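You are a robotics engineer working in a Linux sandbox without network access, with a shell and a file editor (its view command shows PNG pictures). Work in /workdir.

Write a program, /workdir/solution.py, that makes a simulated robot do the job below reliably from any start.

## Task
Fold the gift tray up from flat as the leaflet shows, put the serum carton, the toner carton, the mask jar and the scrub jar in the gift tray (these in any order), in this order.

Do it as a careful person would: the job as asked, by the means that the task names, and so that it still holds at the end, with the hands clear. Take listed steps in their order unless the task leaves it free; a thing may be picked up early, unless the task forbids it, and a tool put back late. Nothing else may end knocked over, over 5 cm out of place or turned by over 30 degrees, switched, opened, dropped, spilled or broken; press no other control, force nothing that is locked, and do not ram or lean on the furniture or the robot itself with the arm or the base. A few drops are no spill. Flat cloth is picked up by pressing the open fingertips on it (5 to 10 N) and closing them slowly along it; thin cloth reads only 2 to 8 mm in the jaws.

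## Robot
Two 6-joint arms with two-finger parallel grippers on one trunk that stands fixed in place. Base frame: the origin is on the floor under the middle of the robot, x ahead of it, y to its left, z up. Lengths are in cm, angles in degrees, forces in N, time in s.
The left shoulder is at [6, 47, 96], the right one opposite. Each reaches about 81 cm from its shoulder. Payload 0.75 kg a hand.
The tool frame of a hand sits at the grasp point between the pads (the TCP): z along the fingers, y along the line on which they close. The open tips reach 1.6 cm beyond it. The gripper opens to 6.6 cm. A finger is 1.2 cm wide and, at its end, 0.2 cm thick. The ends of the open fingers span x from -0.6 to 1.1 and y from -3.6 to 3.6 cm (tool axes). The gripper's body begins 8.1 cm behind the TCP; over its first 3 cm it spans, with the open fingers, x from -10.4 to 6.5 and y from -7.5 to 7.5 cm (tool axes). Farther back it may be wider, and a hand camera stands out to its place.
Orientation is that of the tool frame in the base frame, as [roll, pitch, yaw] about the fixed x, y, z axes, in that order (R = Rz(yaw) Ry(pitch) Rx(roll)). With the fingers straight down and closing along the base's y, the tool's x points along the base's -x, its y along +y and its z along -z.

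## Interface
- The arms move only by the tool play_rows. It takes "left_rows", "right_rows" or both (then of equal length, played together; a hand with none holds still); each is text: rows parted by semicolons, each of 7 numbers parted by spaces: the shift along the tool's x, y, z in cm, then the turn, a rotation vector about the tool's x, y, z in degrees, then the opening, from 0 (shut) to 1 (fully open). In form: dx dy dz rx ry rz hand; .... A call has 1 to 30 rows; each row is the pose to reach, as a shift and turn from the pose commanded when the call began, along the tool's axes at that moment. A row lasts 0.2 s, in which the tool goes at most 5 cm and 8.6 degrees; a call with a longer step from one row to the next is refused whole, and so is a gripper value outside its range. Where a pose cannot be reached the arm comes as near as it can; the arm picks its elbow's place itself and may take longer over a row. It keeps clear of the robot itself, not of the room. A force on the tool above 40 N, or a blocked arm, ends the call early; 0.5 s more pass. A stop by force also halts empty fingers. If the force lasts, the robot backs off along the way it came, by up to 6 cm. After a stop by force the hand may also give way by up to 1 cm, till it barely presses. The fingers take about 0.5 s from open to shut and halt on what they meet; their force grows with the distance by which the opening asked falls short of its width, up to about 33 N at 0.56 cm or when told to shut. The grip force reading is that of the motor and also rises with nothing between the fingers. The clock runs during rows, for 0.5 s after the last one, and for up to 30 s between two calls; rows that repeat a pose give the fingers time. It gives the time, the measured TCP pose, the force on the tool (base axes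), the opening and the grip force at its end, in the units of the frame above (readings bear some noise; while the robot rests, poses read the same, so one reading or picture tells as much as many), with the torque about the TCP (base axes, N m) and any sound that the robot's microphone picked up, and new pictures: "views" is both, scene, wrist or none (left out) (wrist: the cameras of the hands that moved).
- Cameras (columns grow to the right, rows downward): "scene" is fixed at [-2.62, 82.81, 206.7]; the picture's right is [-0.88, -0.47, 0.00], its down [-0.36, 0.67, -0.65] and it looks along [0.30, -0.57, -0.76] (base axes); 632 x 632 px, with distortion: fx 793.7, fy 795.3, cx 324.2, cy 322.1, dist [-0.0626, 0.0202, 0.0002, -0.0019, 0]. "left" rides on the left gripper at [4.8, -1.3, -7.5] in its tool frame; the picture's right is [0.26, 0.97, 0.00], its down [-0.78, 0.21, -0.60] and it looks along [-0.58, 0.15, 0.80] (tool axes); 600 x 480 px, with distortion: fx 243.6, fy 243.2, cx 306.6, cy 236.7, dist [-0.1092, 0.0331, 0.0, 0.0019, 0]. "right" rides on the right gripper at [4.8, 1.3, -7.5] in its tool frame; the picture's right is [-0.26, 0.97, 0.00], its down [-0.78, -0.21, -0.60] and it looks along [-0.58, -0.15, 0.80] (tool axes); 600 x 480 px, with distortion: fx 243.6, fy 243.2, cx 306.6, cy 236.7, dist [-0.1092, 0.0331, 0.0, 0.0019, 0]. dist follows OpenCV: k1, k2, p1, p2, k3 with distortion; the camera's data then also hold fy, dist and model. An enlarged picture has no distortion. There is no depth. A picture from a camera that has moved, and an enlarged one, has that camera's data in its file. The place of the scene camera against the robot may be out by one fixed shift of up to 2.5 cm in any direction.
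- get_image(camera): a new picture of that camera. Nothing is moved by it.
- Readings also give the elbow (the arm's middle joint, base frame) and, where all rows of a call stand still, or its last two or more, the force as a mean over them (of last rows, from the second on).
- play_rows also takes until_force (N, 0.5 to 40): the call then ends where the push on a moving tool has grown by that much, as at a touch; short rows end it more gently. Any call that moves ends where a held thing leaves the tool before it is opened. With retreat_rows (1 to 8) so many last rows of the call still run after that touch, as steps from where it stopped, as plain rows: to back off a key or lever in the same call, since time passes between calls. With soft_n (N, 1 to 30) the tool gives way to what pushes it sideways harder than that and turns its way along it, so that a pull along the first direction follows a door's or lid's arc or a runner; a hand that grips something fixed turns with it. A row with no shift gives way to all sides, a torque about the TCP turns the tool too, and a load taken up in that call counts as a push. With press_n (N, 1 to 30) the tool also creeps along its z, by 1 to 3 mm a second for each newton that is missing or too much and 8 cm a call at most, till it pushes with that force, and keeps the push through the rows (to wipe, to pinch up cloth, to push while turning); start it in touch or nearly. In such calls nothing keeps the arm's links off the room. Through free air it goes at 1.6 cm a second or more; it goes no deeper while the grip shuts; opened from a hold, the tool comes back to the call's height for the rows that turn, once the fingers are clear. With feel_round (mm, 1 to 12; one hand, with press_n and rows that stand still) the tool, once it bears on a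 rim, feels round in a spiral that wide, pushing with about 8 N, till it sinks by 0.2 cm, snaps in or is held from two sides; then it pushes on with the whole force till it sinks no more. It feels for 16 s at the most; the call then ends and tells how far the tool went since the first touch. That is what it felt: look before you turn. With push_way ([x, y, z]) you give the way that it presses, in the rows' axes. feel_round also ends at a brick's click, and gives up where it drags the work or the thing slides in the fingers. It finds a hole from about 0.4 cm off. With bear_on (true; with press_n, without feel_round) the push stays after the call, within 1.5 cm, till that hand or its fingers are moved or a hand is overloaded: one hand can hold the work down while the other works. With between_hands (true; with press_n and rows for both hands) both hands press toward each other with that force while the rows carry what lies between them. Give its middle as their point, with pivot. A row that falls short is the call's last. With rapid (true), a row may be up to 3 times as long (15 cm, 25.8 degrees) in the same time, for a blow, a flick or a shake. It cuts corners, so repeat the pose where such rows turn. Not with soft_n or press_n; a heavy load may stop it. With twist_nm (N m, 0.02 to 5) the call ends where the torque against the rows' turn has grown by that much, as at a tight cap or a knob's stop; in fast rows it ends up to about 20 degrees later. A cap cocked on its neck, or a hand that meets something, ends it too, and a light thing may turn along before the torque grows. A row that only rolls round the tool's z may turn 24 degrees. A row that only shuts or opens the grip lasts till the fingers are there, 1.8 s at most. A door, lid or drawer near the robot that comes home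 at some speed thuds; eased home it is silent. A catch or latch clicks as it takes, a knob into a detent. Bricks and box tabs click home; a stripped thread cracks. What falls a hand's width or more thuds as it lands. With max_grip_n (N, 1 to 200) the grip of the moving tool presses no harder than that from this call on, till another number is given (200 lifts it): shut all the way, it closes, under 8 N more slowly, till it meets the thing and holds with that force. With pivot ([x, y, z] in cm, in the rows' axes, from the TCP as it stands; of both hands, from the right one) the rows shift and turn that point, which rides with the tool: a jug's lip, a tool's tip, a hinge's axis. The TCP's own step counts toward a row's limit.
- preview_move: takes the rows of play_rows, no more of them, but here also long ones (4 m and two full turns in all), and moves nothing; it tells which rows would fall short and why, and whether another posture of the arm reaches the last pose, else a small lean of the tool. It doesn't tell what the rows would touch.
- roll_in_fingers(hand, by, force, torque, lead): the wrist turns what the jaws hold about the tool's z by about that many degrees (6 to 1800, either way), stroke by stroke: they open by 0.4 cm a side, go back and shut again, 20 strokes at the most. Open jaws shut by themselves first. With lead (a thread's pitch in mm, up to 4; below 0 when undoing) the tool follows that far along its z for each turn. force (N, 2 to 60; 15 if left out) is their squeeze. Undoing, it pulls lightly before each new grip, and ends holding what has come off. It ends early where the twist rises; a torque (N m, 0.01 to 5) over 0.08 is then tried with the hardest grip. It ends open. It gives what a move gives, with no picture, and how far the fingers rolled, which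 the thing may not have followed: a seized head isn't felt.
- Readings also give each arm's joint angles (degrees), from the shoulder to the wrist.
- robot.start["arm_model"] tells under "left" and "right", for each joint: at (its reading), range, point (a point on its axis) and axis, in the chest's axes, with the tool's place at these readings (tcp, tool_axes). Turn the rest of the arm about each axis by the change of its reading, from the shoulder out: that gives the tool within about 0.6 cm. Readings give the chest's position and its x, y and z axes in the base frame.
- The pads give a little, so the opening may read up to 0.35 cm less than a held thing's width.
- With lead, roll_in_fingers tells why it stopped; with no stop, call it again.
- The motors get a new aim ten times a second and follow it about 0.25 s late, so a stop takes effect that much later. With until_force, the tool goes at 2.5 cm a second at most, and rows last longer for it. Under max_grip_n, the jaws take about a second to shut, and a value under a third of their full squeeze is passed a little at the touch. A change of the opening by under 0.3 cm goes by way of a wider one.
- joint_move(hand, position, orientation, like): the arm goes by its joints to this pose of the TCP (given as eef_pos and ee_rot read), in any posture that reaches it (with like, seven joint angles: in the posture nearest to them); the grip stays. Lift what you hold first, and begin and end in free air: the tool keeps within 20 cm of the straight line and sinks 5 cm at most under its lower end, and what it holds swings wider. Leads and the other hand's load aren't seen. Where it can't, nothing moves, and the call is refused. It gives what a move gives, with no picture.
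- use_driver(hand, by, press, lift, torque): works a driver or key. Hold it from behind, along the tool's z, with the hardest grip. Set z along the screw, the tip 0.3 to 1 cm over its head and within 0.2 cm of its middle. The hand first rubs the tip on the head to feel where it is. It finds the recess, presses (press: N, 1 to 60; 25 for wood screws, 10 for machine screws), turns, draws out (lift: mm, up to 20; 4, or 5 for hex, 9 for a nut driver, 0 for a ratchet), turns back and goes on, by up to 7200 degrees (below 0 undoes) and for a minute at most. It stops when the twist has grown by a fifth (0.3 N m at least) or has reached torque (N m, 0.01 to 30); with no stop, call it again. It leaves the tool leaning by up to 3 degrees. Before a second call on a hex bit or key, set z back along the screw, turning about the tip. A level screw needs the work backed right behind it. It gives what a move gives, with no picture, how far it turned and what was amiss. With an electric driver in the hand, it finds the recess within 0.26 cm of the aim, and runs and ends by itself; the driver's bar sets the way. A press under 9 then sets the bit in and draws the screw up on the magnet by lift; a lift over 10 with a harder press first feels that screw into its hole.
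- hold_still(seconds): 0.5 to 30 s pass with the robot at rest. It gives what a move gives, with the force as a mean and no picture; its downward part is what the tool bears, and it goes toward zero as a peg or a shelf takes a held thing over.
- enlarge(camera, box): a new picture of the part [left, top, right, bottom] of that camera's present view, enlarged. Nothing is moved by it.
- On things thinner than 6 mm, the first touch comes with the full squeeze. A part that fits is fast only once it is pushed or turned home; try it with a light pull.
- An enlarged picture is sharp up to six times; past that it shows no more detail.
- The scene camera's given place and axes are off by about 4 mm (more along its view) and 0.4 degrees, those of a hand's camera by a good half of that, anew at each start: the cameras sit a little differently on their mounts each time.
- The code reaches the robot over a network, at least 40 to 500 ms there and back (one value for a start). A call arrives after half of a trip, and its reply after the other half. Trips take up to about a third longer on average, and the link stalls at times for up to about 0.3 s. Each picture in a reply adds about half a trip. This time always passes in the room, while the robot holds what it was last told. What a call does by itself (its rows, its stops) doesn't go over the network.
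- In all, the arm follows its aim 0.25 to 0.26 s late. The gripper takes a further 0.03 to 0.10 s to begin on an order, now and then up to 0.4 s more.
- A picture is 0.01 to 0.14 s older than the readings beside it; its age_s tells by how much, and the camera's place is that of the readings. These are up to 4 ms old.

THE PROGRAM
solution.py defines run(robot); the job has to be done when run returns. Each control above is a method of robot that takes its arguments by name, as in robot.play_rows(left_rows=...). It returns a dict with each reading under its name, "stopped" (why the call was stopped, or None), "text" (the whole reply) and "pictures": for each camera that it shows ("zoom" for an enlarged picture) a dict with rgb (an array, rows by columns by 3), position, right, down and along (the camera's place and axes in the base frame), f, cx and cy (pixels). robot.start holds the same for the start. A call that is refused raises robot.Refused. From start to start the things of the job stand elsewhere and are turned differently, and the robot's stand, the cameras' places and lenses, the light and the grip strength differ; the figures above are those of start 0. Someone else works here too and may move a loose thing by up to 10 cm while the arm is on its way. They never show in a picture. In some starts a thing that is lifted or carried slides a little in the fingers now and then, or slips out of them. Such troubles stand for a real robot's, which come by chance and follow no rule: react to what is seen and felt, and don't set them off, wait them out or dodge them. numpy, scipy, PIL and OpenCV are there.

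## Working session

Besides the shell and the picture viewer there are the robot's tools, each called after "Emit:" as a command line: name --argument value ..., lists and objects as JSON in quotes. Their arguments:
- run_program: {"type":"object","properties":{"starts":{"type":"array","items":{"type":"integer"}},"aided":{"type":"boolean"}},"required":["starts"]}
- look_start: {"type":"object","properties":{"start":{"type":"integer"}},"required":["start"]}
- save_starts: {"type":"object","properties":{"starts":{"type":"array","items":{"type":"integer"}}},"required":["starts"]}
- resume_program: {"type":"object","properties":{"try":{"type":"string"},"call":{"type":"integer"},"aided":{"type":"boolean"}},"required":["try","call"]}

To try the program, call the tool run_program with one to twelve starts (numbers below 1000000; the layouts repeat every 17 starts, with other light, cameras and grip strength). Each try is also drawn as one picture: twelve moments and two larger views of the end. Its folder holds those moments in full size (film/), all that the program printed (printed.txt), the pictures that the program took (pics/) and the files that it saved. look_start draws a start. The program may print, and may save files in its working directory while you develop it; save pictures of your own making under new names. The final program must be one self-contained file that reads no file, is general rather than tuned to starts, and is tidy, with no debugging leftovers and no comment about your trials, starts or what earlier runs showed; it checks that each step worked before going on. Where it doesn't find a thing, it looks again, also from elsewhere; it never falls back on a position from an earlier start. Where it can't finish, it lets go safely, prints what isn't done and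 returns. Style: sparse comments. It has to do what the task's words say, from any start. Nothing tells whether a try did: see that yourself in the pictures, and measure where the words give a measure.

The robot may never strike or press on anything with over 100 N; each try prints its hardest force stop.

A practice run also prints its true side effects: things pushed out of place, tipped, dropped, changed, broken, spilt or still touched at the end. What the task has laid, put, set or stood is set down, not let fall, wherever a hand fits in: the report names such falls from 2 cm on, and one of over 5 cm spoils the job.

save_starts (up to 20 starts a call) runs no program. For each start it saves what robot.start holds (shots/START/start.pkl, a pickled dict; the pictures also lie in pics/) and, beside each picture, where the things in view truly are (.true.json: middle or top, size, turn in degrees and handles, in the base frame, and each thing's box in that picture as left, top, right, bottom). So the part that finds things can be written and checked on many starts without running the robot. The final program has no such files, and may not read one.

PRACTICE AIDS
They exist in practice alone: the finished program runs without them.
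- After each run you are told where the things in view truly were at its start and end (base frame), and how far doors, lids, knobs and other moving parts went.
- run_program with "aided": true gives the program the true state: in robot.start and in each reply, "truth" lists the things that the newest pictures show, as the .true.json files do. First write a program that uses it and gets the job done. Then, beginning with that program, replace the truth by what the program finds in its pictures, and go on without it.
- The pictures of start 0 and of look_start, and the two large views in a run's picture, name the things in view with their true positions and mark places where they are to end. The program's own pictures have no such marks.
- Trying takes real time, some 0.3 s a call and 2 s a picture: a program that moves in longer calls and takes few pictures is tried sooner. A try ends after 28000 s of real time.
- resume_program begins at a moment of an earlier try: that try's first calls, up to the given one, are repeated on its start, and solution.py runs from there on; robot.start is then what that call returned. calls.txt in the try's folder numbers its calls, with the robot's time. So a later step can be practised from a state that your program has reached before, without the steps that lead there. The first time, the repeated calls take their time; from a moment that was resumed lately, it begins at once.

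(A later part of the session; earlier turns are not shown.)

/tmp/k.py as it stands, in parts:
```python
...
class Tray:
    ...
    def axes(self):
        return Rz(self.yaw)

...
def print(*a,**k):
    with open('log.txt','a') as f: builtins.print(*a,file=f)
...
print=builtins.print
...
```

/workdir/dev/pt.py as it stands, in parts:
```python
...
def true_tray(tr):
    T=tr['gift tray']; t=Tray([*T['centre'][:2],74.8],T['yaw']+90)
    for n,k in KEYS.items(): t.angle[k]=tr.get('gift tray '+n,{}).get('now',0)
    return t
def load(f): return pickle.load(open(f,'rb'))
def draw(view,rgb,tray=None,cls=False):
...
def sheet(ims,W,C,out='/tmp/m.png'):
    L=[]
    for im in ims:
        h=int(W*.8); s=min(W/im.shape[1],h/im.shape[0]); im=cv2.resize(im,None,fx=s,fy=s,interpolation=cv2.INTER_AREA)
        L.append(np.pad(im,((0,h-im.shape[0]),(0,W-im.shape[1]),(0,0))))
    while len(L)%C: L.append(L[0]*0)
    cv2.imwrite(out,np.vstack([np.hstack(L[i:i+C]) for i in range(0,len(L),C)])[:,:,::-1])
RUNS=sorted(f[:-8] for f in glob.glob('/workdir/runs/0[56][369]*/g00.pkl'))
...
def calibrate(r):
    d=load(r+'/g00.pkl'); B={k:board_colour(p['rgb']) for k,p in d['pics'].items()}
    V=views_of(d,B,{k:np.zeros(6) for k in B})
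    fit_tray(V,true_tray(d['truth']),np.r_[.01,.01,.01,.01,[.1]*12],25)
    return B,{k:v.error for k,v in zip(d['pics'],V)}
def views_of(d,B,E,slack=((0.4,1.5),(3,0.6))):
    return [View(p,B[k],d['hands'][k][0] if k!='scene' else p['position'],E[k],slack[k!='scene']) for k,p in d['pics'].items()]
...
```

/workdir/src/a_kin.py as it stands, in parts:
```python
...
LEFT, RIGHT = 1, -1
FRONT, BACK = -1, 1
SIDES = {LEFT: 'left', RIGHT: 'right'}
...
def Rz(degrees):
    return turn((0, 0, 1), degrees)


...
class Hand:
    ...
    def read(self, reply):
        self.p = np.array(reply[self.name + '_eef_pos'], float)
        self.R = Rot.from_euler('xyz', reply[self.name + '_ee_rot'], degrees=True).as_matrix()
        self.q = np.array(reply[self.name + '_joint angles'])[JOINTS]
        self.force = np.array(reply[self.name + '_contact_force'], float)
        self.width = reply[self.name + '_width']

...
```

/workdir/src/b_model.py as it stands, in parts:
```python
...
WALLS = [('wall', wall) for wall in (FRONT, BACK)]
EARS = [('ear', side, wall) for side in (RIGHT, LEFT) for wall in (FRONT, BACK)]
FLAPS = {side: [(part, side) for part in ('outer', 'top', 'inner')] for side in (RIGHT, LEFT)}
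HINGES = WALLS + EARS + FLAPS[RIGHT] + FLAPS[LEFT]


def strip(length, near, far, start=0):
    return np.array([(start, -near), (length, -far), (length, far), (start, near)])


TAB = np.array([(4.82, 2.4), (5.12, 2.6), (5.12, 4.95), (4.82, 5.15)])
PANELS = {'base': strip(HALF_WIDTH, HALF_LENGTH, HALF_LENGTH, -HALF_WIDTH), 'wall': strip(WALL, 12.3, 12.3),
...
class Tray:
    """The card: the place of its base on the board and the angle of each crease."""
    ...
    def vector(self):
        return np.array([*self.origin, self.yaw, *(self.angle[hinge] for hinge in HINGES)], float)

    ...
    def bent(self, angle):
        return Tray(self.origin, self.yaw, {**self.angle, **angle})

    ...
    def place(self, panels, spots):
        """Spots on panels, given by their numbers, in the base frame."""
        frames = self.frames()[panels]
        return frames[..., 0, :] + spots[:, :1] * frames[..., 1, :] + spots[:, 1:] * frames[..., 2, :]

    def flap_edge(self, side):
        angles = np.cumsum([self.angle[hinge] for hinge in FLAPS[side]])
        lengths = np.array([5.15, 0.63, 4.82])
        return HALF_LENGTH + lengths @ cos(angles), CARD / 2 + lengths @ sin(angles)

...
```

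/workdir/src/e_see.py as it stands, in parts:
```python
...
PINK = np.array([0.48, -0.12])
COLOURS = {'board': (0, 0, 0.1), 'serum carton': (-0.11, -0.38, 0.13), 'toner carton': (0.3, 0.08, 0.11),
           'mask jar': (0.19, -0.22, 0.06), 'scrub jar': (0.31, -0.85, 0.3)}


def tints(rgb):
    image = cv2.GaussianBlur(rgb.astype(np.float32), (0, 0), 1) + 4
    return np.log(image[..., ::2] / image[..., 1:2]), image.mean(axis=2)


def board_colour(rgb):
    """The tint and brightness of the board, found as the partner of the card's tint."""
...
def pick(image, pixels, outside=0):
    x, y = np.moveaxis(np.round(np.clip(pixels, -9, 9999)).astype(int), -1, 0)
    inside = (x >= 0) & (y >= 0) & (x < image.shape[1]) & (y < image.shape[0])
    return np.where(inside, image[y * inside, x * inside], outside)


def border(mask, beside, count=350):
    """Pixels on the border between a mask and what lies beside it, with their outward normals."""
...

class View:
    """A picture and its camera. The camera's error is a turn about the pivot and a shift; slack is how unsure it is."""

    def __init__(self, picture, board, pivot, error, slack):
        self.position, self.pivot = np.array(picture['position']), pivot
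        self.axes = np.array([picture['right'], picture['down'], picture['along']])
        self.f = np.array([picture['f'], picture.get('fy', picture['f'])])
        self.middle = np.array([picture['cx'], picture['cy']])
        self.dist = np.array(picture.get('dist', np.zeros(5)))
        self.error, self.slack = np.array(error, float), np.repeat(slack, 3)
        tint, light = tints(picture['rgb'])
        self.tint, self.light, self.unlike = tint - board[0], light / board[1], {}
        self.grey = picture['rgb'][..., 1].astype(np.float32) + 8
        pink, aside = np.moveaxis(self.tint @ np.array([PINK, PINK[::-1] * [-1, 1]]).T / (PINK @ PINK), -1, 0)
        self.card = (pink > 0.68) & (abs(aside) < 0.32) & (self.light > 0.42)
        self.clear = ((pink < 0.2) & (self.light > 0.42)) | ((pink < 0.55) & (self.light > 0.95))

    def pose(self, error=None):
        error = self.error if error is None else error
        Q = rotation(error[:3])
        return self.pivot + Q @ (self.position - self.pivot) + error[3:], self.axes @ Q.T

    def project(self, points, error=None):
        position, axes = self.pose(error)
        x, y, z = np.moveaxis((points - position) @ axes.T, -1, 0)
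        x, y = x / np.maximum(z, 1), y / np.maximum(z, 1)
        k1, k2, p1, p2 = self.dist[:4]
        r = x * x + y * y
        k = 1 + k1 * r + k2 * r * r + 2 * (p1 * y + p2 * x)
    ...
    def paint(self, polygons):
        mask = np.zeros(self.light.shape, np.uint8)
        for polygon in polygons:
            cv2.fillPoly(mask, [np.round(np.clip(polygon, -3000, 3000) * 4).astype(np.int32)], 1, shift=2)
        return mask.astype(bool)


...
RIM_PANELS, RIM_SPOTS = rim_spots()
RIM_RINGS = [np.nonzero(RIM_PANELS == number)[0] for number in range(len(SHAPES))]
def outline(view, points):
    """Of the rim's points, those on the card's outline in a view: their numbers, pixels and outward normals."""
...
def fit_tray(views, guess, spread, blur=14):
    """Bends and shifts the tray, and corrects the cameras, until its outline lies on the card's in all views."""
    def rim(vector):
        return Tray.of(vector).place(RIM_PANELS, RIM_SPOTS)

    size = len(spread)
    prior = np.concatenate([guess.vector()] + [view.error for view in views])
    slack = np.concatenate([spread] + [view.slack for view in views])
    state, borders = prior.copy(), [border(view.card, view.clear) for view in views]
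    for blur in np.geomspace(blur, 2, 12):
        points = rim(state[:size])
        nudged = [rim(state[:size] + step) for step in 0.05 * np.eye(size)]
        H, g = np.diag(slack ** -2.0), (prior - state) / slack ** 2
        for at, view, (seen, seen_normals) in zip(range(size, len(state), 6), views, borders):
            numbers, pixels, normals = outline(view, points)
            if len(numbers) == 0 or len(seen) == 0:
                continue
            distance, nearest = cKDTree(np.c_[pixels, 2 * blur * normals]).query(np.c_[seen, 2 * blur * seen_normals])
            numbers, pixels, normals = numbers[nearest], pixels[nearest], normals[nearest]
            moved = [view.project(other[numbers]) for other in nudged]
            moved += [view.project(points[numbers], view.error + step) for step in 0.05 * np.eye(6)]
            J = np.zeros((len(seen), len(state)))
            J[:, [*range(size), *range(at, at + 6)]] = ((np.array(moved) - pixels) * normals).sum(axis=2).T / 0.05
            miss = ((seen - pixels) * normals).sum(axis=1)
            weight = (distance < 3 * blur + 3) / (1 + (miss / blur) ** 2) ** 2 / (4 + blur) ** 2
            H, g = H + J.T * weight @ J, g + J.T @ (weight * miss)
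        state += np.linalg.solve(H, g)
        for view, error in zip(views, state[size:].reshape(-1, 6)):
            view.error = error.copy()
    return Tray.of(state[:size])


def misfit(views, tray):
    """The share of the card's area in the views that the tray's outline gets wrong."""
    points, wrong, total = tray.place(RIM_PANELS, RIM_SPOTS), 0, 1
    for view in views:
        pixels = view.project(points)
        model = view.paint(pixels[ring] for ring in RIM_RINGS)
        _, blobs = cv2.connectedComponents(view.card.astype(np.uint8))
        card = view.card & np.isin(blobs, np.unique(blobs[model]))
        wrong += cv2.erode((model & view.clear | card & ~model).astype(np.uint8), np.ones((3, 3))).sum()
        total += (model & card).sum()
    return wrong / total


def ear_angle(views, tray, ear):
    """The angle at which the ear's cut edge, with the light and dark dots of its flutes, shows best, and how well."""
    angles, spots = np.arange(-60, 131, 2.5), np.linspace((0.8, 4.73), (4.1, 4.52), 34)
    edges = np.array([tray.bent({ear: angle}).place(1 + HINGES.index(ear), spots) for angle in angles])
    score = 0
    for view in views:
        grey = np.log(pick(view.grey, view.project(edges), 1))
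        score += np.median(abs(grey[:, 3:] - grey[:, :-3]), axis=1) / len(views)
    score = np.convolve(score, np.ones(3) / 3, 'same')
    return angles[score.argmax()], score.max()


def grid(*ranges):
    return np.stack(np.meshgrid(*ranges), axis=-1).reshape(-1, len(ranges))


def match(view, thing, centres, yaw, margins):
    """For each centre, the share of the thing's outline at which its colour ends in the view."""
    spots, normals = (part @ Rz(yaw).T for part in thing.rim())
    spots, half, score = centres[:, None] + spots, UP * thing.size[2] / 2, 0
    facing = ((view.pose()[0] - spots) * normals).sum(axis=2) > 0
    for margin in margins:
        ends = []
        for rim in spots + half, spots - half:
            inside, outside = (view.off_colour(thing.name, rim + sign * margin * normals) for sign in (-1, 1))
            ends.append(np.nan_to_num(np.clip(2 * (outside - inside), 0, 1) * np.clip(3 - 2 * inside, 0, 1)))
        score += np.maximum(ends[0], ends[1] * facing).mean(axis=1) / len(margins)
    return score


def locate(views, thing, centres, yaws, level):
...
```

```bash
cd /workdir; python3 - <<'E'
s=open('src/e_see.py').read()
a=s.index('class View:'); b=s.index('    def pose(self, error=None):')
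s=s[:a]+'''class View:
    """A picture and its camera. The camera's error is a turn about the pivot and a shift; slack is how unsure it is."""

    def __init__(self, picture, board, pivot, error, slack):
        self.position, self.pivot = np.array(picture['position']), pivot
        self.axes = np.array([picture['right'], picture['down'], picture['along']])
        self.f = np.array([picture['f'], picture.get('fy', picture['f'])])
        self.middle = np.array([picture['cx'], picture['cy']])
        self.dist = np.array(picture.get('dist', np.zeros(5)))
        self.prior = self.error = np.array(error, float)
        self.slack = np.repeat(slack, 3)
        tint, light = tints(picture['rgb'])
        self.tint, self.light, self.unlike = tint - board[0], light / board[1], {}
        self.green = picture['rgb'][..., 1] + 8.0
        pink, aside = np.moveaxis(self.tint @ np.array([PINK, PINK[::-1] * [-1, 1]]).T / (PINK @ PINK), -1, 0)
        self.card = (pink > 0.68) & (abs(aside) < 0.32) & (self.light > 0.42)
        self.clear = ((pink < 0.2) & (self.light > 0.42)) | ((pink < 0.55) & (self.light > 0.95))
        self.border = border(self.card, self.clear)
        self.patches = cv2.connectedComponents(self.card.astype(np.uint8))[1]

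'''+s[b:]
s=s.replace('view.grey','view.green').replace('''        grey = np.log(pick(view.green, view.project(edges), 1))
        score += np.median(abs(grey[:, 3:] - grey[:, :-3]), axis=1) / len(views)''','''        light = np.log(pick(view.green, view.project(edges), 1))
        score += np.median(abs(light[:, 3:] - light[:, :-3]), axis=1) / len(views)''')
s=s.replace("np.concatenate([guess.vector()] + [view.error for view in views])","np.concatenate([guess.vector()] + [view.prior for view in views])")
s=s.replace('''    state, borders = prior.copy(), [border(view.card, view.clear) for view in views]
    for blur in np.geomspace(blur, 2, 12):
''','''    state = prior.copy()
    for blur in np.geomspace(blur, 2, 12):
''')
s=s.replace('''        for at, view, (seen, seen_normals) in zip(range(size, len(state), 6), views, borders):
            numbers, pixels, normals = outline(view, points)
''','''        for at, view in zip(range(size, len(state), 6), views):
            view.error, (seen, seen_normals) = state[at:at + 6].copy(), view.border
            numbers, pixels, normals = outline(view, points)
''')
s=s.replace('''        for view, error in zip(views, state[size:].reshape(-1, 6)):
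            view.error = error.copy()
''','')
a=s.index('def misfit('); b=s.index('def ear_angle(')
s=s[:a]+'''def misfit(views, tray):
    """The share of the card's area in the views that the tray's outline gets wrong."""
    points, wrong, total = tray.place(RIM_PANELS, RIM_SPOTS), 1000, 1000
    inside = tray.origin + grid((-7, 7), (-12, 12), (5,))[[0, 1, 3, 2]] @ tray.axes.T
    for view in views:
        pixels = view.project(points)
        model = view.paint(pixels[ring] for ring in RIM_RINGS)
        stray = view.card & ~model & (np.bincount(view.patches[model], minlength=view.patches.max() + 1) > 200)[view.patches]
        missing = model & view.clear
        if tray.closed(LEFT) and tray.closed(RIGHT):
            missing &= ~view.paint([view.project(inside)])
        wrong += cv2.erode((stray | missing).astype(np.uint8), np.ones((3, 3))).sum()
        total += (model & view.card).sum()
    return wrong / total


def search_tray(views, tray, reach=14, heights=(0,)):
    """The place nearby at which most of the tray, bent as it is, lies on card in the views."""
    spots = tray.place(RIM_PANELS, RIM_SPOTS)[::8] - tray.origin
    origins = tray.origin + grid(*[np.arange(-reach, reach + 1, 1.4)] * 2, heights)
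    swings = np.arange(-36, 37, 6)
    scores = np.array([sum(pick(view.card * 1 - view.clear, view.project(origins[:, None] + spots @ Rz(swing).T)).sum(axis=1)
                           for view in views) for swing in swings])
    i, j = np.unravel_index(scores.argmax(), scores.shape)
    return Tray(origins[j], tray.yaw + swings[i], tray.angle)


def other_shapes(tray):
    """The tray with one of its parts bent otherwise."""
    for _, wall in WALLS:
        for angle in range(0, 106, 15):
            yield tray.bent({('wall', wall): angle})
        yield tray.bent(raised(wall))
    for ear in EARS:
        for angle in -40, -20, 0, 25, 90:
            yield tray.bent({ear: angle})
    for hinges in FLAPS.values():
        for angles in (FLAT, STARTED, (35, 10, 0), RAISED, (65, 50, 5), (50, 45, 40), (52, 45, 72), (70, 65, 80), CLOSED):
            yield tray.bent(dict(zip(hinges, angles)))


def follow_tray(views, guess):
    """The tray as the views show it, and its misfit; the guess may be wrong in its place or in some of its creases."""
    def fitted(start):
        tray = fit_tray(views, start, SPREAD)
        return misfit(views, tray), tray, [view.error for view in views]

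    wrong, tray, errors = fitted(guess)
    if wrong > 0.04:
        wrong, tray, errors = min((wrong, tray, errors), fitted(search_tray(views, guess)), key=lambda fit: fit[0])
    for _ in range(4):
        for view, error in zip(views, errors):
            view.error = error
        other = min(other_shapes(tray), key=lambda other: misfit(views, other))
        if misfit(views, other) > wrong - 0.002:
            break
        wrong, tray, errors = fitted(other)
    return tray, wrong


'''+s[b:]
s=s.replace('''def grid(*ranges):
    return np.stack(np.meshgrid(*ranges), axis=-1).reshape(-1, len(ranges))


''','')
s=s.replace('''def tints(rgb):''','''def grid(*ranges):
    return np.stack(np.meshgrid(*ranges), axis=-1).reshape(-1, len(ranges))


def tints(rgb):''')
s=s.replace('''(0.31, -0.85, 0.3)}
''','''(0.31, -0.85, 0.3)}
SPREAD = np.array([3, 3, 0.02, 6] + [{'wall': 10, 'ear': 10, 'outer': 12, 'top': 4, 'inner': 6}[hinge[0]] for hinge in HINGES])
''')
s=s.replace('''        score += np.maximum(ends[0], ends[1] * facing).mean(axis=1) / len(margins)
    return score
''','''        score += np.maximum(ends[0], ends[1] * facing).mean(axis=1) / len(margins)
    sight = view.position - centres
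    return score * np.interp(sight[:, 2] / np.linalg.norm(sight, axis=1), [0.45, 0.68], [0.3, 1])
''')
s=s.replace('''"""For each centre, the share of the thing's outline at which its colour ends in the view."""''','''"""For each centre, the share of the thing's outline at which its colour ends; a glancing view counts less."""''')
open('src/e_see.py','w').write(s)

s=open('src/b_model.py').read()
s=s.replace('''HINGES = WALLS + EARS + FLAPS[RIGHT] + FLAPS[LEFT]
''','''HINGES = WALLS + EARS + FLAPS[RIGHT] + FLAPS[LEFT]
FLAT, STARTED, RAISED, CLOSED = (0, 0, 0), (18, 0, 0), (48, 48, 5), (90, 88, 92)  # an end flap's three creases


def raised(wall):
    """A long wall as it stands after creasing, with its ears splayed out."""
    return {('wall', wall): 92, ('ear', LEFT, wall): -40, ('ear', RIGHT, wall): -40}
''')
s=s.replace('''    def flap_edge(self, side):''','''    def closed(self, side):
        outer, top, inner = (self.angle[hinge] for hinge in FLAPS[side])
        return outer > 78 and top + inner > 150

    def flap_edge(self, side):''')
open('src/b_model.py','w').write(s)
E
cat > /tmp/t8.py <<'E'
# sequential tracking on the recorded runs, with deliberately no expectation (guess = previous state)
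exec(open('/workdir/dev/pt.py').read())
for r in RUNS[int(sys.argv[1])::2]:
    d=load(r+'/g00.pkl'); B={k:board_colour(p['rgb']) for k,p in d['pics'].items()}; t0=time.time()
    V=views_of(d,B,{k:np.zeros(6) for k in B},((.4,1.3),(3,.35))); T=true_tray(d['truth'])
    t=fit_tray(V,search_tray(V,Tray((45,0,75),0),16,(-3,0,3)),np.r_[3,3,2,6,[.1]*12],28); E={k:v.error for k,v in zip(d['pics'],V)}
    print(r[-12:],(t.vector()-T.vector())[:4].round(2).tolist(),f'{misfit(V,t):.3f} {time.time()-t0:.1f}s'); e0=(t.vector()-T.vector())[:4]; s=''
    for f in sorted(glob.glob(r+'/g*.pkl'))[1:]:
        d=load(f); T=true_tray(d['truth']); t0=time.time()
        V=views_of(d,B,E,((.1,.15),(.5,.15))); t,w=follow_tray(V,t); e=t.vector()-T.vector(); e[:4]-=e0
        bad=[f'{"".join(map(str,h))}:{t.angle[h]:.0f}/{T.angle[h]:.0f}' for h in HINGES if abs(t.angle[h]-T.angle[h])>12]
        if bad or abs(e[:2]).max()>0.4 or abs(e[3])>1.3 or w>0.04: print('    ',f[-7:-4],e[:4],f'{w:.3f}',*bad,f'{time.time()-t0:.1f}s')
E
python3 /tmp/t8.py 0 > /tmp/o0 & python3 /tmp/t8.py 1 > /tmp/o1; wait; cat /tmp/o0 /tmp/o1
```

```text
/056_start12 [-0.1, 0.37, 0.07, 0.08] 0.006 3.6s
     g09 [-0.1  5.3 -0.  -0.5] 0.040 ear-11:-6/90 outer-1:24/47 top-1:2/31 outer1:102/0 top1:88/0 inner1:92/-0 4.1s
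s/056_start7 [0.25, 0.48, 0.31, 0.65] 0.013 3.1s
     g08 [-0.1  0.1 -0.  -0.2] 0.010 inner-1:2/15 1.3s
     g09 [-0.1  4.1 -0.  -0.1] 0.035 ear-1-1:0/90 ear-11:2/90 outer-1:35/47 top-1:10/27 inner-1:-1/17 outer1:52/0 top1:45/-0 inner1:72/-0 6.1s
s/059_start0 [-0.19, 0.05, -0.15, 0.44] 0.013 2.9s
s/059_start3 [0.06, 0.06, 0.34, -0.45] 0.008 3.2s
s/059_start6 [-0.56, -0.36, 0.35, -0.62] 0.006 2.9s
s/063_start0 [-0.18, 0.06, -0.13, 0.45] 0.013 2.3s
/063_start13 [-0.0, 0.11, 0.11, -0.44] 0.012 2.6s
     g14 [-0.1  0.1 -0.  -0. ] 0.024 top-1:49/83 inner-1:6/96 2.9s
     g15 [-0.1  0.  -0.  -0.1] 0.022 top-1:49/92 inner-1:7/87 1.9s
     g16 [-0.   0.1 -0.  -0.1] 0.024 top-1:50/92 inner-1:8/87 1.8s
     g17 [-0.1 -4.3 -0.   0.6] 0.071 ear11:-19/90 top-1:50/92 inner-1:8/87 outer1:37/90 top1:1/53 3.8s
     g18 [-0.1 -1.4 -0.   1. ] 0.081 ear11:-3/89 outer-1:104/90 top-1:50/92 inner-1:8/87 top1:2/48 inner1:5/73 2.9s
     g19 [-0.1  0.1 -0.   0.9] 0.019 top-1:50/92 inner-1:9/87 inner1:48/73 6.0s
     g24 [-0.2  0.3 -0.   0.6] 0.141 top-1:50/92 inner-1:9/87 inner1:51/75 3.1s
s/063_start3 [0.01, 0.06, 0.39, -0.45] 0.008 3.1s
     g13 [ 0.  -0.  -0.   0.1] 0.009 ear-1-1:91/71 2.6s
     g17 [-0.1 -0.1 -0.   0.1] 0.011 ear1-1:91/78 1.8s
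s/056_start2 [-0.53, -0.02, 0.19, 0.23] 0.006 3.5s
     g09 [-0.  -0.1 -0.  -0.3] 0.015 wall-1:105/92 2.1s
     g10 [ 0.   0.1 -0.  -0.3] 0.016 wall-1:105/92 inner-1:-1/16 1.1s
     g11 [-0.6  5.7 -0.  -0.7] 0.039 wall-1:105/92 ear-11:-8/90 outer-1:24/47 top-1:1/29 inner-1:1/17 outer1:105/0 top1:88/-0 inner1:92/0 5.2s
     g12 [-1.1  6.1 -0.  -0.1] 0.052 wall-1:107/92 ear-11:-7/88 outer-1:23/50 top-1:1/36 inner-1:1/67 outer1:-16/0 3.8s
     g13 [-0.3  5.  -0.  -0.4] 0.093 wall-1:107/92 ear-11:-5/89 outer-1:27/50 top-1:1/36 inner-1:2/67 outer1:-18/0 1.9s
     g14 [-0.3  4.9 -0.  -0.6] 0.093 wall-1:107/92 ear-11:-5/89 outer-1:27/50 top-1:1/36 inner-1:2/67 outer1:-18/0 2.4s
     g15 [-0.2  5.  -0.  -0.2] 0.092 wall-1:107/92 ear-11:-5/89 outer-1:27/50 top-1:1/36 inner-1:2/67 outer1:-18/0 2.5s
     g16 [-0.3  5.1 -0.  -0.5] 0.092 wall-1:107/92 ear-11:-6/89 outer-1:26/50 top-1:1/36 inner-1:1/67 outer1:-18/0 2.2s
     g17 [-0.9  6.1 -0.   0.1] 0.045 wall-1:108/92 ear-11:-7/88 ear11:89/70 outer-1:24/50 top-1:0/36 inner-1:0/67 outer1:-19/0 5.6s
s/056_start9 [-0.39, -0.12, 0.51, 0.16] 0.006 3.3s
     g08 [ 0.1 -0.2 -0.  -0.6] 0.011 wall-1:105/92 2.5s
     g09 [ 0.1 -0.3 -0.  -0.5] 0.010 wall-1:105/92 1.3s
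     g10 [-0.1 -0.3 -0.  -0.7] 0.019 wall-1:105/91 ear-1-1:91/108 top-1:48/32 3.6s
     g13 [ 0.1 -0.  -0.   0.2] 0.012 inner1:-1/18 0.8s
     g14 [ 0.2  0.2 -0.   0.3] 0.016 ear1-1:90/110 top1:48/30 inner1:4/19 2.2s
/059_start13 [-0.02, 0.11, 0.1, -0.42] 0.012 3.0s
     g14 [-0.1  0.  -0.   0.6] 0.025 top-1:49/93 inner-1:6/86 1.8s
     g15 [-0.1  0.  -0.   0.6] 0.025 top-1:49/93 inner-1:7/86 1.8s
     g16 [-0.1 -0.1 -0.   0.7] 0.017 top-1:50/93 inner-1:8/86 inner1:-0/26 1.2s
     g17 [-0.   0.  -0.   0.8] 0.026 ear11:92/69 top-1:50/93 inner-1:8/86 inner1:2/26 1.9s
     g22 [-0.  -0.  -0.   0.8] 0.092 ear11:92/69 top-1:50/93 inner-1:8/86 inner1:5/26 2.9s
s/059_start4 [-0.54, 0.19, 0.49, -0.25] 0.006 2.6s
s/059_start9 [-0.39, -0.12, 0.51, 0.16] 0.006 2.3s
     g12 [-0.1  0.6 -0.  -0.1] 0.028 outer-1:64/47 3.5s
     g15 [ 0.1 -0.  -0.  -0.4] 0.019 outer1:48/89 3.3s
     g21 [-0.  -0.2 -0.  -0.1] 0.139 2.8s
/063_start10 [0.11, 0.16, 0.08, -0.51] 0.014 2.7s
     g13 [-0.3  4.7 -0.   0.6] 0.037 ear-11:-21/90 outer-1:31/49 top-1:2/45 outer1:54/0 top1:45/-0 inner1:72/-0 4.8s
     g14 [-0.1  0.  -0.  -0.1] 0.014 outer-1:68/90 top-1:45/80 inner-1:71/99 8.7s
     g15 [-0.1 -0.  -0.  -0.3] 0.010 top-1:45/92 inner-1:71/87 1.8s
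     g16 [-0.   0.  -0.   0.3] 0.010 top-1:45/92 inner-1:71/87 1.6s
     g17 [-0.  -0.1 -0.  -0.1] 0.018 top-1:45/92 inner-1:71/87 outer1:46/86 3.3s
     g18 [-0.  -0.1 -0.   0. ] 0.014 top-1:45/92 inner-1:71/88 3.4s
     g19 [-0.1 -0.1 -0.   0.1] 0.014 top-1:45/92 inner-1:71/88 2.0s
/063_start15 [0.24, -0.23, 0.45, 0.28] 0.022 2.5s
     g13 [-0.1  0.2 -0.  -0.2] 0.012 ear-11:14/32 3.0s
     g17 [-0.1 -0.1 -0.   0.4] 0.021 outer1:48/84 3.1s
     g18 [ 0.  -0.1 -0.  -0.5] 0.012 top1:49/81 inner1:6/98 1.7s
     g19 [ 0.1  0.  -0.  -0. ] 0.011 top1:49/93 inner1:6/86 1.9s
s/063_start4 [-0.47, 0.22, 0.5, -0.27] 0.006 2.5s
     g11 [ 0.  -0.1 -0.   0.6] 0.009 ear-1-1:88/69 1.1s
     g12 [-2.1  4.5 -0.  -0.7] 0.041 ear-11:-22/90 outer-1:28/47 top-1:1/47 1.7s
     g13 [-1.9  3.8 -0.   0.7] 0.040 ear-1-1:-1/88 ear-11:-5/89 outer-1:34/51 top-1:1/44 inner-1:3/71 2.6s
     g14 [-1.9  3.9 -0.   0.6] 0.033 ear-1-1:0/88 ear-11:-6/89 outer-1:33/51 top-1:1/44 inner-1:3/71 1.5s
```

```bash
cd /workdir; python3 - <<'E'
s=open('src/e_see.py').read()
a=s.index('def other_shapes('); b=s.index('def ear_angle(')
s=s[:a]+'''def other_shapes():
    """Ways in which one part of the tray may be bent."""
    shapes = [{hinge: angle} for hinge in WALLS for angle in range(0, 91, 15)] + [raised(FRONT), raised(BACK)]
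    shapes += [{ear: angle} for ear in EARS for angle in (-40, -20, 0, 25, 90)]
    return shapes + flap_shapes(LEFT) + flap_shapes(RIGHT)


def follow_tray(views, tray, outcomes, held=False):
    """The tray as the views show it, and its misfit, given where it was and how it may have been bent since."""
    def fitted(start):
        found = fit_tray(views, start, SPREAD * np.r_[[0.05 if held else 1] * 4, np.ones(len(HINGES))]).settled()
        return misfit(views, found), found, [view.error for view in views]

    guesses = [tray.bent(angles) for angles in (*outcomes, {})]
    fits = [fitted(guess) for guess in guesses]
    if not held and min(fit[0] for fit in fits) > 0.03:
        fits += [fitted(search_tray(views, guess)) for guess in guesses]
    wrong, tray, errors = fits[np.argmin([fit[0] for fit in fits] + 0.0005 * np.arange(len(fits)))]
    for _ in range(0 if held else 4):
        for view, error in zip(views, errors):
            view.error = error
        other = min(map(tray.bent, other_shapes()), key=lambda other: misfit(views, other))
        if misfit(views, other) > wrong - 0.004:
            break
        wrong, tray, errors = fitted(other)
    for ear in EARS:
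        if not held and tray.angle['wall', ear[2]] > 65 and tray.angle['outer', ear[1]] < 65:
            angle, contrast = ear_angle(views, tray, ear)
            if contrast > 0.09:
                tray.angle[ear] = angle
    return tray, wrong


'''+s[b:]
open('src/e_see.py','w').write(s)
s=open('src/b_model.py').read()
a=s.index('FLAT, STARTED'); b=s.index('def raised(')
s=s[:a]+'''CLOSED = (90, 88, 92)


def flap_shapes(side):
    """The shapes in which an end flap comes to rest, from closed to flat."""
    return [dict(zip(FLAPS[side], angles)) for angles in (CLOSED, (48, 48, 5), (52, 45, 72), (18, 0, 0), (0, 0, 0))]


'''+s[b:]
s=s.replace('''        outer, top, inner = (self.angle[hinge] for hinge in FLAPS[side])
        return outer > 78 and top + inner > 150
''','''        """An end wall stays upright only while its tabs hold it."""
        return self.angle['outer', side] > 78

    def settled(self):
        """The tray with its creases within what the card allows."""
        tray = self.bent({hinge: np.clip(self.angle[hinge], -50 if hinge in EARS else 0, 98) for hinge in HINGES})
        for side in filter(self.closed, SIDES):
            tray = tray.bent({**dict(zip(FLAPS[side][1:], CLOSED[1:])), ('ear', side, FRONT): 90, ('ear', side, BACK): 90})
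        return tray
''')
open('src/b_model.py','w').write(s)
s=open('/tmp/t8.py').read()
s=s.replace("t,w=follow_tray(V,t);","""out=[]
        ch=[h for h in HINGES if abs(T.angle[h]-P.angle[h])>9]; P=T
        for h in ch:
            if h[0]=='ear' and T.angle[h]>0: out.append({h:90})
            if h[0]=='wall': out.append(raised(h[1]) if T.angle[h]>60 else {('wall',-1):42,('wall',1):20})
        for sd in SIDES:
            if set(ch)&set(FLAPS[sd]) or list(d['pics'])==['scene',sd]: out+=flap_shapes(sd)
        t,w=follow_tray(V,t,out,len(V)<3);""").replace("s=''","P=T")
open('/tmp/t8.py','w').write(s)
E
python3 /tmp/t8.py 0 > /tmp/o0 & python3 /tmp/t8.py 1 > /tmp/o1; wait; cat /tmp/o0 /tmp/o1
```

```text
/056_start12 [-0.1, 0.37, 0.07, 0.08] 0.006 2.1s
     g09 [ 0.  -0.  -0.  -0.2] 0.023 top-1:47/31 1.5s
s/056_start7 [0.25, 0.48, 0.31, 0.65] 0.013 1.8s
     g08 [-0.1  0.  -0.  -0.1] 0.010 inner-1:0/15 1.7s
     g09 [-0.1  0.  -0.  -0.2] 0.015 top-1:47/27 inner-1:2/17 1.5s
s/059_start0 [-0.19, 0.05, -0.15, 0.44] 0.013 1.7s
s/059_start3 [0.06, 0.06, 0.34, -0.45] 0.008 1.7s
s/059_start6 [-0.56, -0.36, 0.35, -0.62] 0.006 1.7s
s/063_start0 [-0.18, 0.06, -0.13, 0.45] 0.013 1.8s
/063_start13 [-0.0, 0.11, 0.11, -0.44] 0.012 2.0s
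     g17 [ 0.2  0.1 -0.  -0.9] 0.025 outer1:48/90 1.3s
     g24 [-0.1  0.3 -0.   0.4] 0.139 6.6s
s/063_start3 [0.01, 0.06, 0.39, -0.45] 0.008 1.8s
     g10 [-0.   0.  -0.   0.6] 0.024 ear1-1:48/-42 1.0s
     g14 [ 0.1 -0.1 -0.   0. ] 0.016 ear-1-1:72/91 2.0s
     g15 [-0.2 -0.  -0.   0.5] 0.017 outer-1:68/90 top-1:45/80 inner-1:72/99 3.2s
     g16 [-0.1 -0.  -0.   0.4] 0.019 outer-1:68/89 top-1:45/93 inner-1:72/86 2.9s
     g17 [-0.  -0.1 -0.   0.1] 0.014 outer-1:71/89 top-1:45/92 inner-1:72/87 3.7s
     g18 [ 0.1  0.1 -0.   0. ] 0.065 ear-11:90/1 1.6s
     g19 [ 0.   0.  -0.  -0.1] 0.130 ear-11:90/1 ear11:90/4 10.0s
     g20 [-0.1  0.  -0.   0.4] 0.127 ear-11:90/1 ear11:90/4 10.4s
     g25 [ 0.3  0.  -0.  -0.5] 0.166 ear-11:90/1 ear11:90/4 4.9s
s/056_start2 [-0.53, -0.02, 0.19, 0.23] 0.006 2.3s
     g06 [ 0.   0.1 -0.  -0.3] 0.008 ear11:70/-44 1.5s
     g07 [ 0.   0.1 -0.   0.4] 0.008 ear11:70/-44 2.4s
     g10 [-0.1  0.1 -0.   0.1] 0.026 inner-1:1/16 1.4s
     g11 [-0.1  0.1 -0.   0. ] 0.026 top-1:47/29 inner-1:2/17 1.3s
     g12 [ 0.  -0.  -0.   0.1] 0.011 ear-11:18/88 2.5s
     g13 [ 0.1 -0.  -0.  -0.8] 0.016 ear-11:18/89 1.4s
     g14 [ 0.1 -0.  -0.  -0.7] 0.017 ear-11:17/89 1.3s
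     g15 [ 0.2  0.  -0.  -0.6] 0.017 ear-11:17/89 1.4s
     g16 [ 0.1  0.2 -0.  -0.6] 0.017 ear-11:17/89 1.3s
     g17 [ 0.   0.  -0.   0.3] 0.012 ear-11:15/88 1.3s
s/056_start9 [-0.39, -0.12, 0.51, 0.16] 0.006 1.6s
     g10 [-0.1 -0.2 -0.  -0.6] 0.020 ear-1-1:92/108 top-1:45/32 inner-1:72/12 1.6s
     g11 [-0.  -0.  -0.   0.1] 0.057 ear-11:90/-0 5.7s
     g12 [-0.  -0.1 -0.   0.1] 0.048 ear-11:90/-0 1.5s
     g13 [ 0.   0.  -0.   0.1] 0.048 ear-11:90/-0 inner1:0/18 1.4s
     g14 [ 0.1  0.  -0.   0.1] 0.057 ear-11:90/-0 ear1-1:92/110 top1:48/30 inner1:5/19 1.6s
     g15 [-0.   0.  -0.   0.1] 0.064 ear-11:90/-0 10.3s
/059_start13 [-0.02, 0.11, 0.1, -0.42] 0.012 2.0s
     g14 [-0.1  0.   0.   0.6] 0.058 ear-1-1:90/14 8.8s
     g15 [-0.1  0.1  0.   0.6] 0.059 ear-1-1:90/14 4.3s
     g16 [-0.1  0.   0.   0.6] 0.022 ear-1-1:90/14 inner1:0/26 1.5s
     g17 [-0.   0.  -0.   0.7] 0.059 ear-1-1:90/14 inner1:11/26 5.7s
     g22 [ 0.   0.  -0.   0.6] 0.135 ear-1-1:90/14 5.1s
s/059_start4 [-0.54, 0.19, 0.49, -0.25] 0.006 1.8s
s/059_start9 [-0.39, -0.12, 0.51, 0.16] 0.006 2.0s
     g15 [-0.  -0.1 -0.  -0.6] 0.019 outer1:47/89 1.5s
     g21 [-0.  -0.2 -0.  -0.1] 0.139 1.7s
/063_start10 [0.11, 0.16, 0.08, -0.51] 0.014 1.9s
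     g17 [ 0.   0.1 -0.  -0.5] 0.018 outer1:48/86 1.8s
/063_start15 [0.24, -0.23, 0.45, 0.28] 0.022 1.7s
     g13 [-0.  -0.1 -0.  -0.3] 0.011 ear-11:9/32 2.5s
     g14 [ 0.  -0.1 -0.   0. ] 0.025 ear-11:90/21 7.3s
     g15 [ 0.1 -0.1 -0.  -0.1] 0.026 ear-11:90/21 7.2s
     g16 [ 0.  -0.1  0.  -0.5] 0.029 ear-11:90/21 8.3s
     g17 [-0.1  0.   0.   0.5] 0.049 ear-11:90/21 outer1:41/84 inner1:72/2 2.0s
     g18 [ 0.  -0.   0.  -0.6] 0.077 ear-11:90/21 ear11:90/12 14.1s
     g19 [ 0.   0.   0.  -0.1] 0.078 ear-11:90/21 ear11:90/12 12.4s
     g24 [-0.  -0.1  0.  -0.2] 0.105 ear-11:90/21 ear11:90/12 6.2s
s/063_start4 [-0.47, 0.22, 0.5, -0.27] 0.006 2.7s
     g12 [ 0.2 -0.  -0.   1.3] 0.022 ear-1-1:70/89 2.5s
     g13 [-0.1  0.3 -0.   0.9] 0.013 ear-1-1:70/88 3.5s
     g14 [-0.2  0.5 -0.   0.8] 0.012 ear-1-1:70/88 1.3s
```

```bash
cd /workdir; cat > /tmp/t9.py <<'E'
exec(open('/workdir/dev/pt.py').read())
ims=[]
for a in sys.argv[1:]:
    r,g=a.split(':'); r='/workdir/runs/'+r
    B,E=calibrate(r); d=load(r+f'/g{g}.pkl'); T=true_tray(d['truth']); V=views_of(d,B,E,((.1,.15),(.5,.15)))
    for o in [{}]+flap_shapes(-1)[:3]:
        t=fit_tray(V,T.bent(o),SPREAD); print(t.vector().round().astype(int),[round(misfit([v],t),3) for v in V],round(misfit(V,t),4))
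    t=fit_tray(V,T,SPREAD)
    ims+=[draw(v,p['rgb'],t,False)[100*(k=='scene'):400+100*(k=='scene'),120:500] for v,(k,p) in zip(V,d['pics'].items())]
sheet(ims,560,3)
E
python3 /tmp/t9.py 063_start3:15 056_start2:12
```

```text
[36 -2 75 11 90 26 90  1 89 -1 91 80 99  1  0  0] [np.float64(0.031), np.float64(0.028), np.float64(0.039)] 0.013
[36 -2 75 11 90 26 90  1 89 -1 92 88 92  1  0  0] [np.float64(0.031), np.float64(0.028), np.float64(0.039)] 0.013
[36 -2 75 11 90 26 90  1 89 -1 68 48  5  0  0  0] [np.float64(0.031), np.float64(0.065), np.float64(0.04)] 0.0285
[36 -2 75 11 90 26 90  1 89 -1 69 45 72  0  0  0] [np.float64(0.031), np.float64(0.037), np.float64(0.039)] 0.0165
[42  6 75  5 95 92 90 88 91 89 49 36 67  0  0  0] [np.float64(0.032), np.float64(0.029), np.float64(0.044)] 0.0115
[42  6 75  5 95 92 90 88 91 89 76 88 92  0  0  0] [np.float64(0.034), np.float64(0.03), np.float64(0.175)] 0.0428
[42  6 75  5 95 91 90 88 91 89 50 48  6  0  0  0] [np.float64(0.035), np.float64(0.069), np.float64(0.052)] 0.0306
[42  6 75  5 95 92 90 88 91 89 50 44 69  0  0  0] [np.float64(0.032), np.float64(0.029), np.float64(0.044)] 0.0115
```

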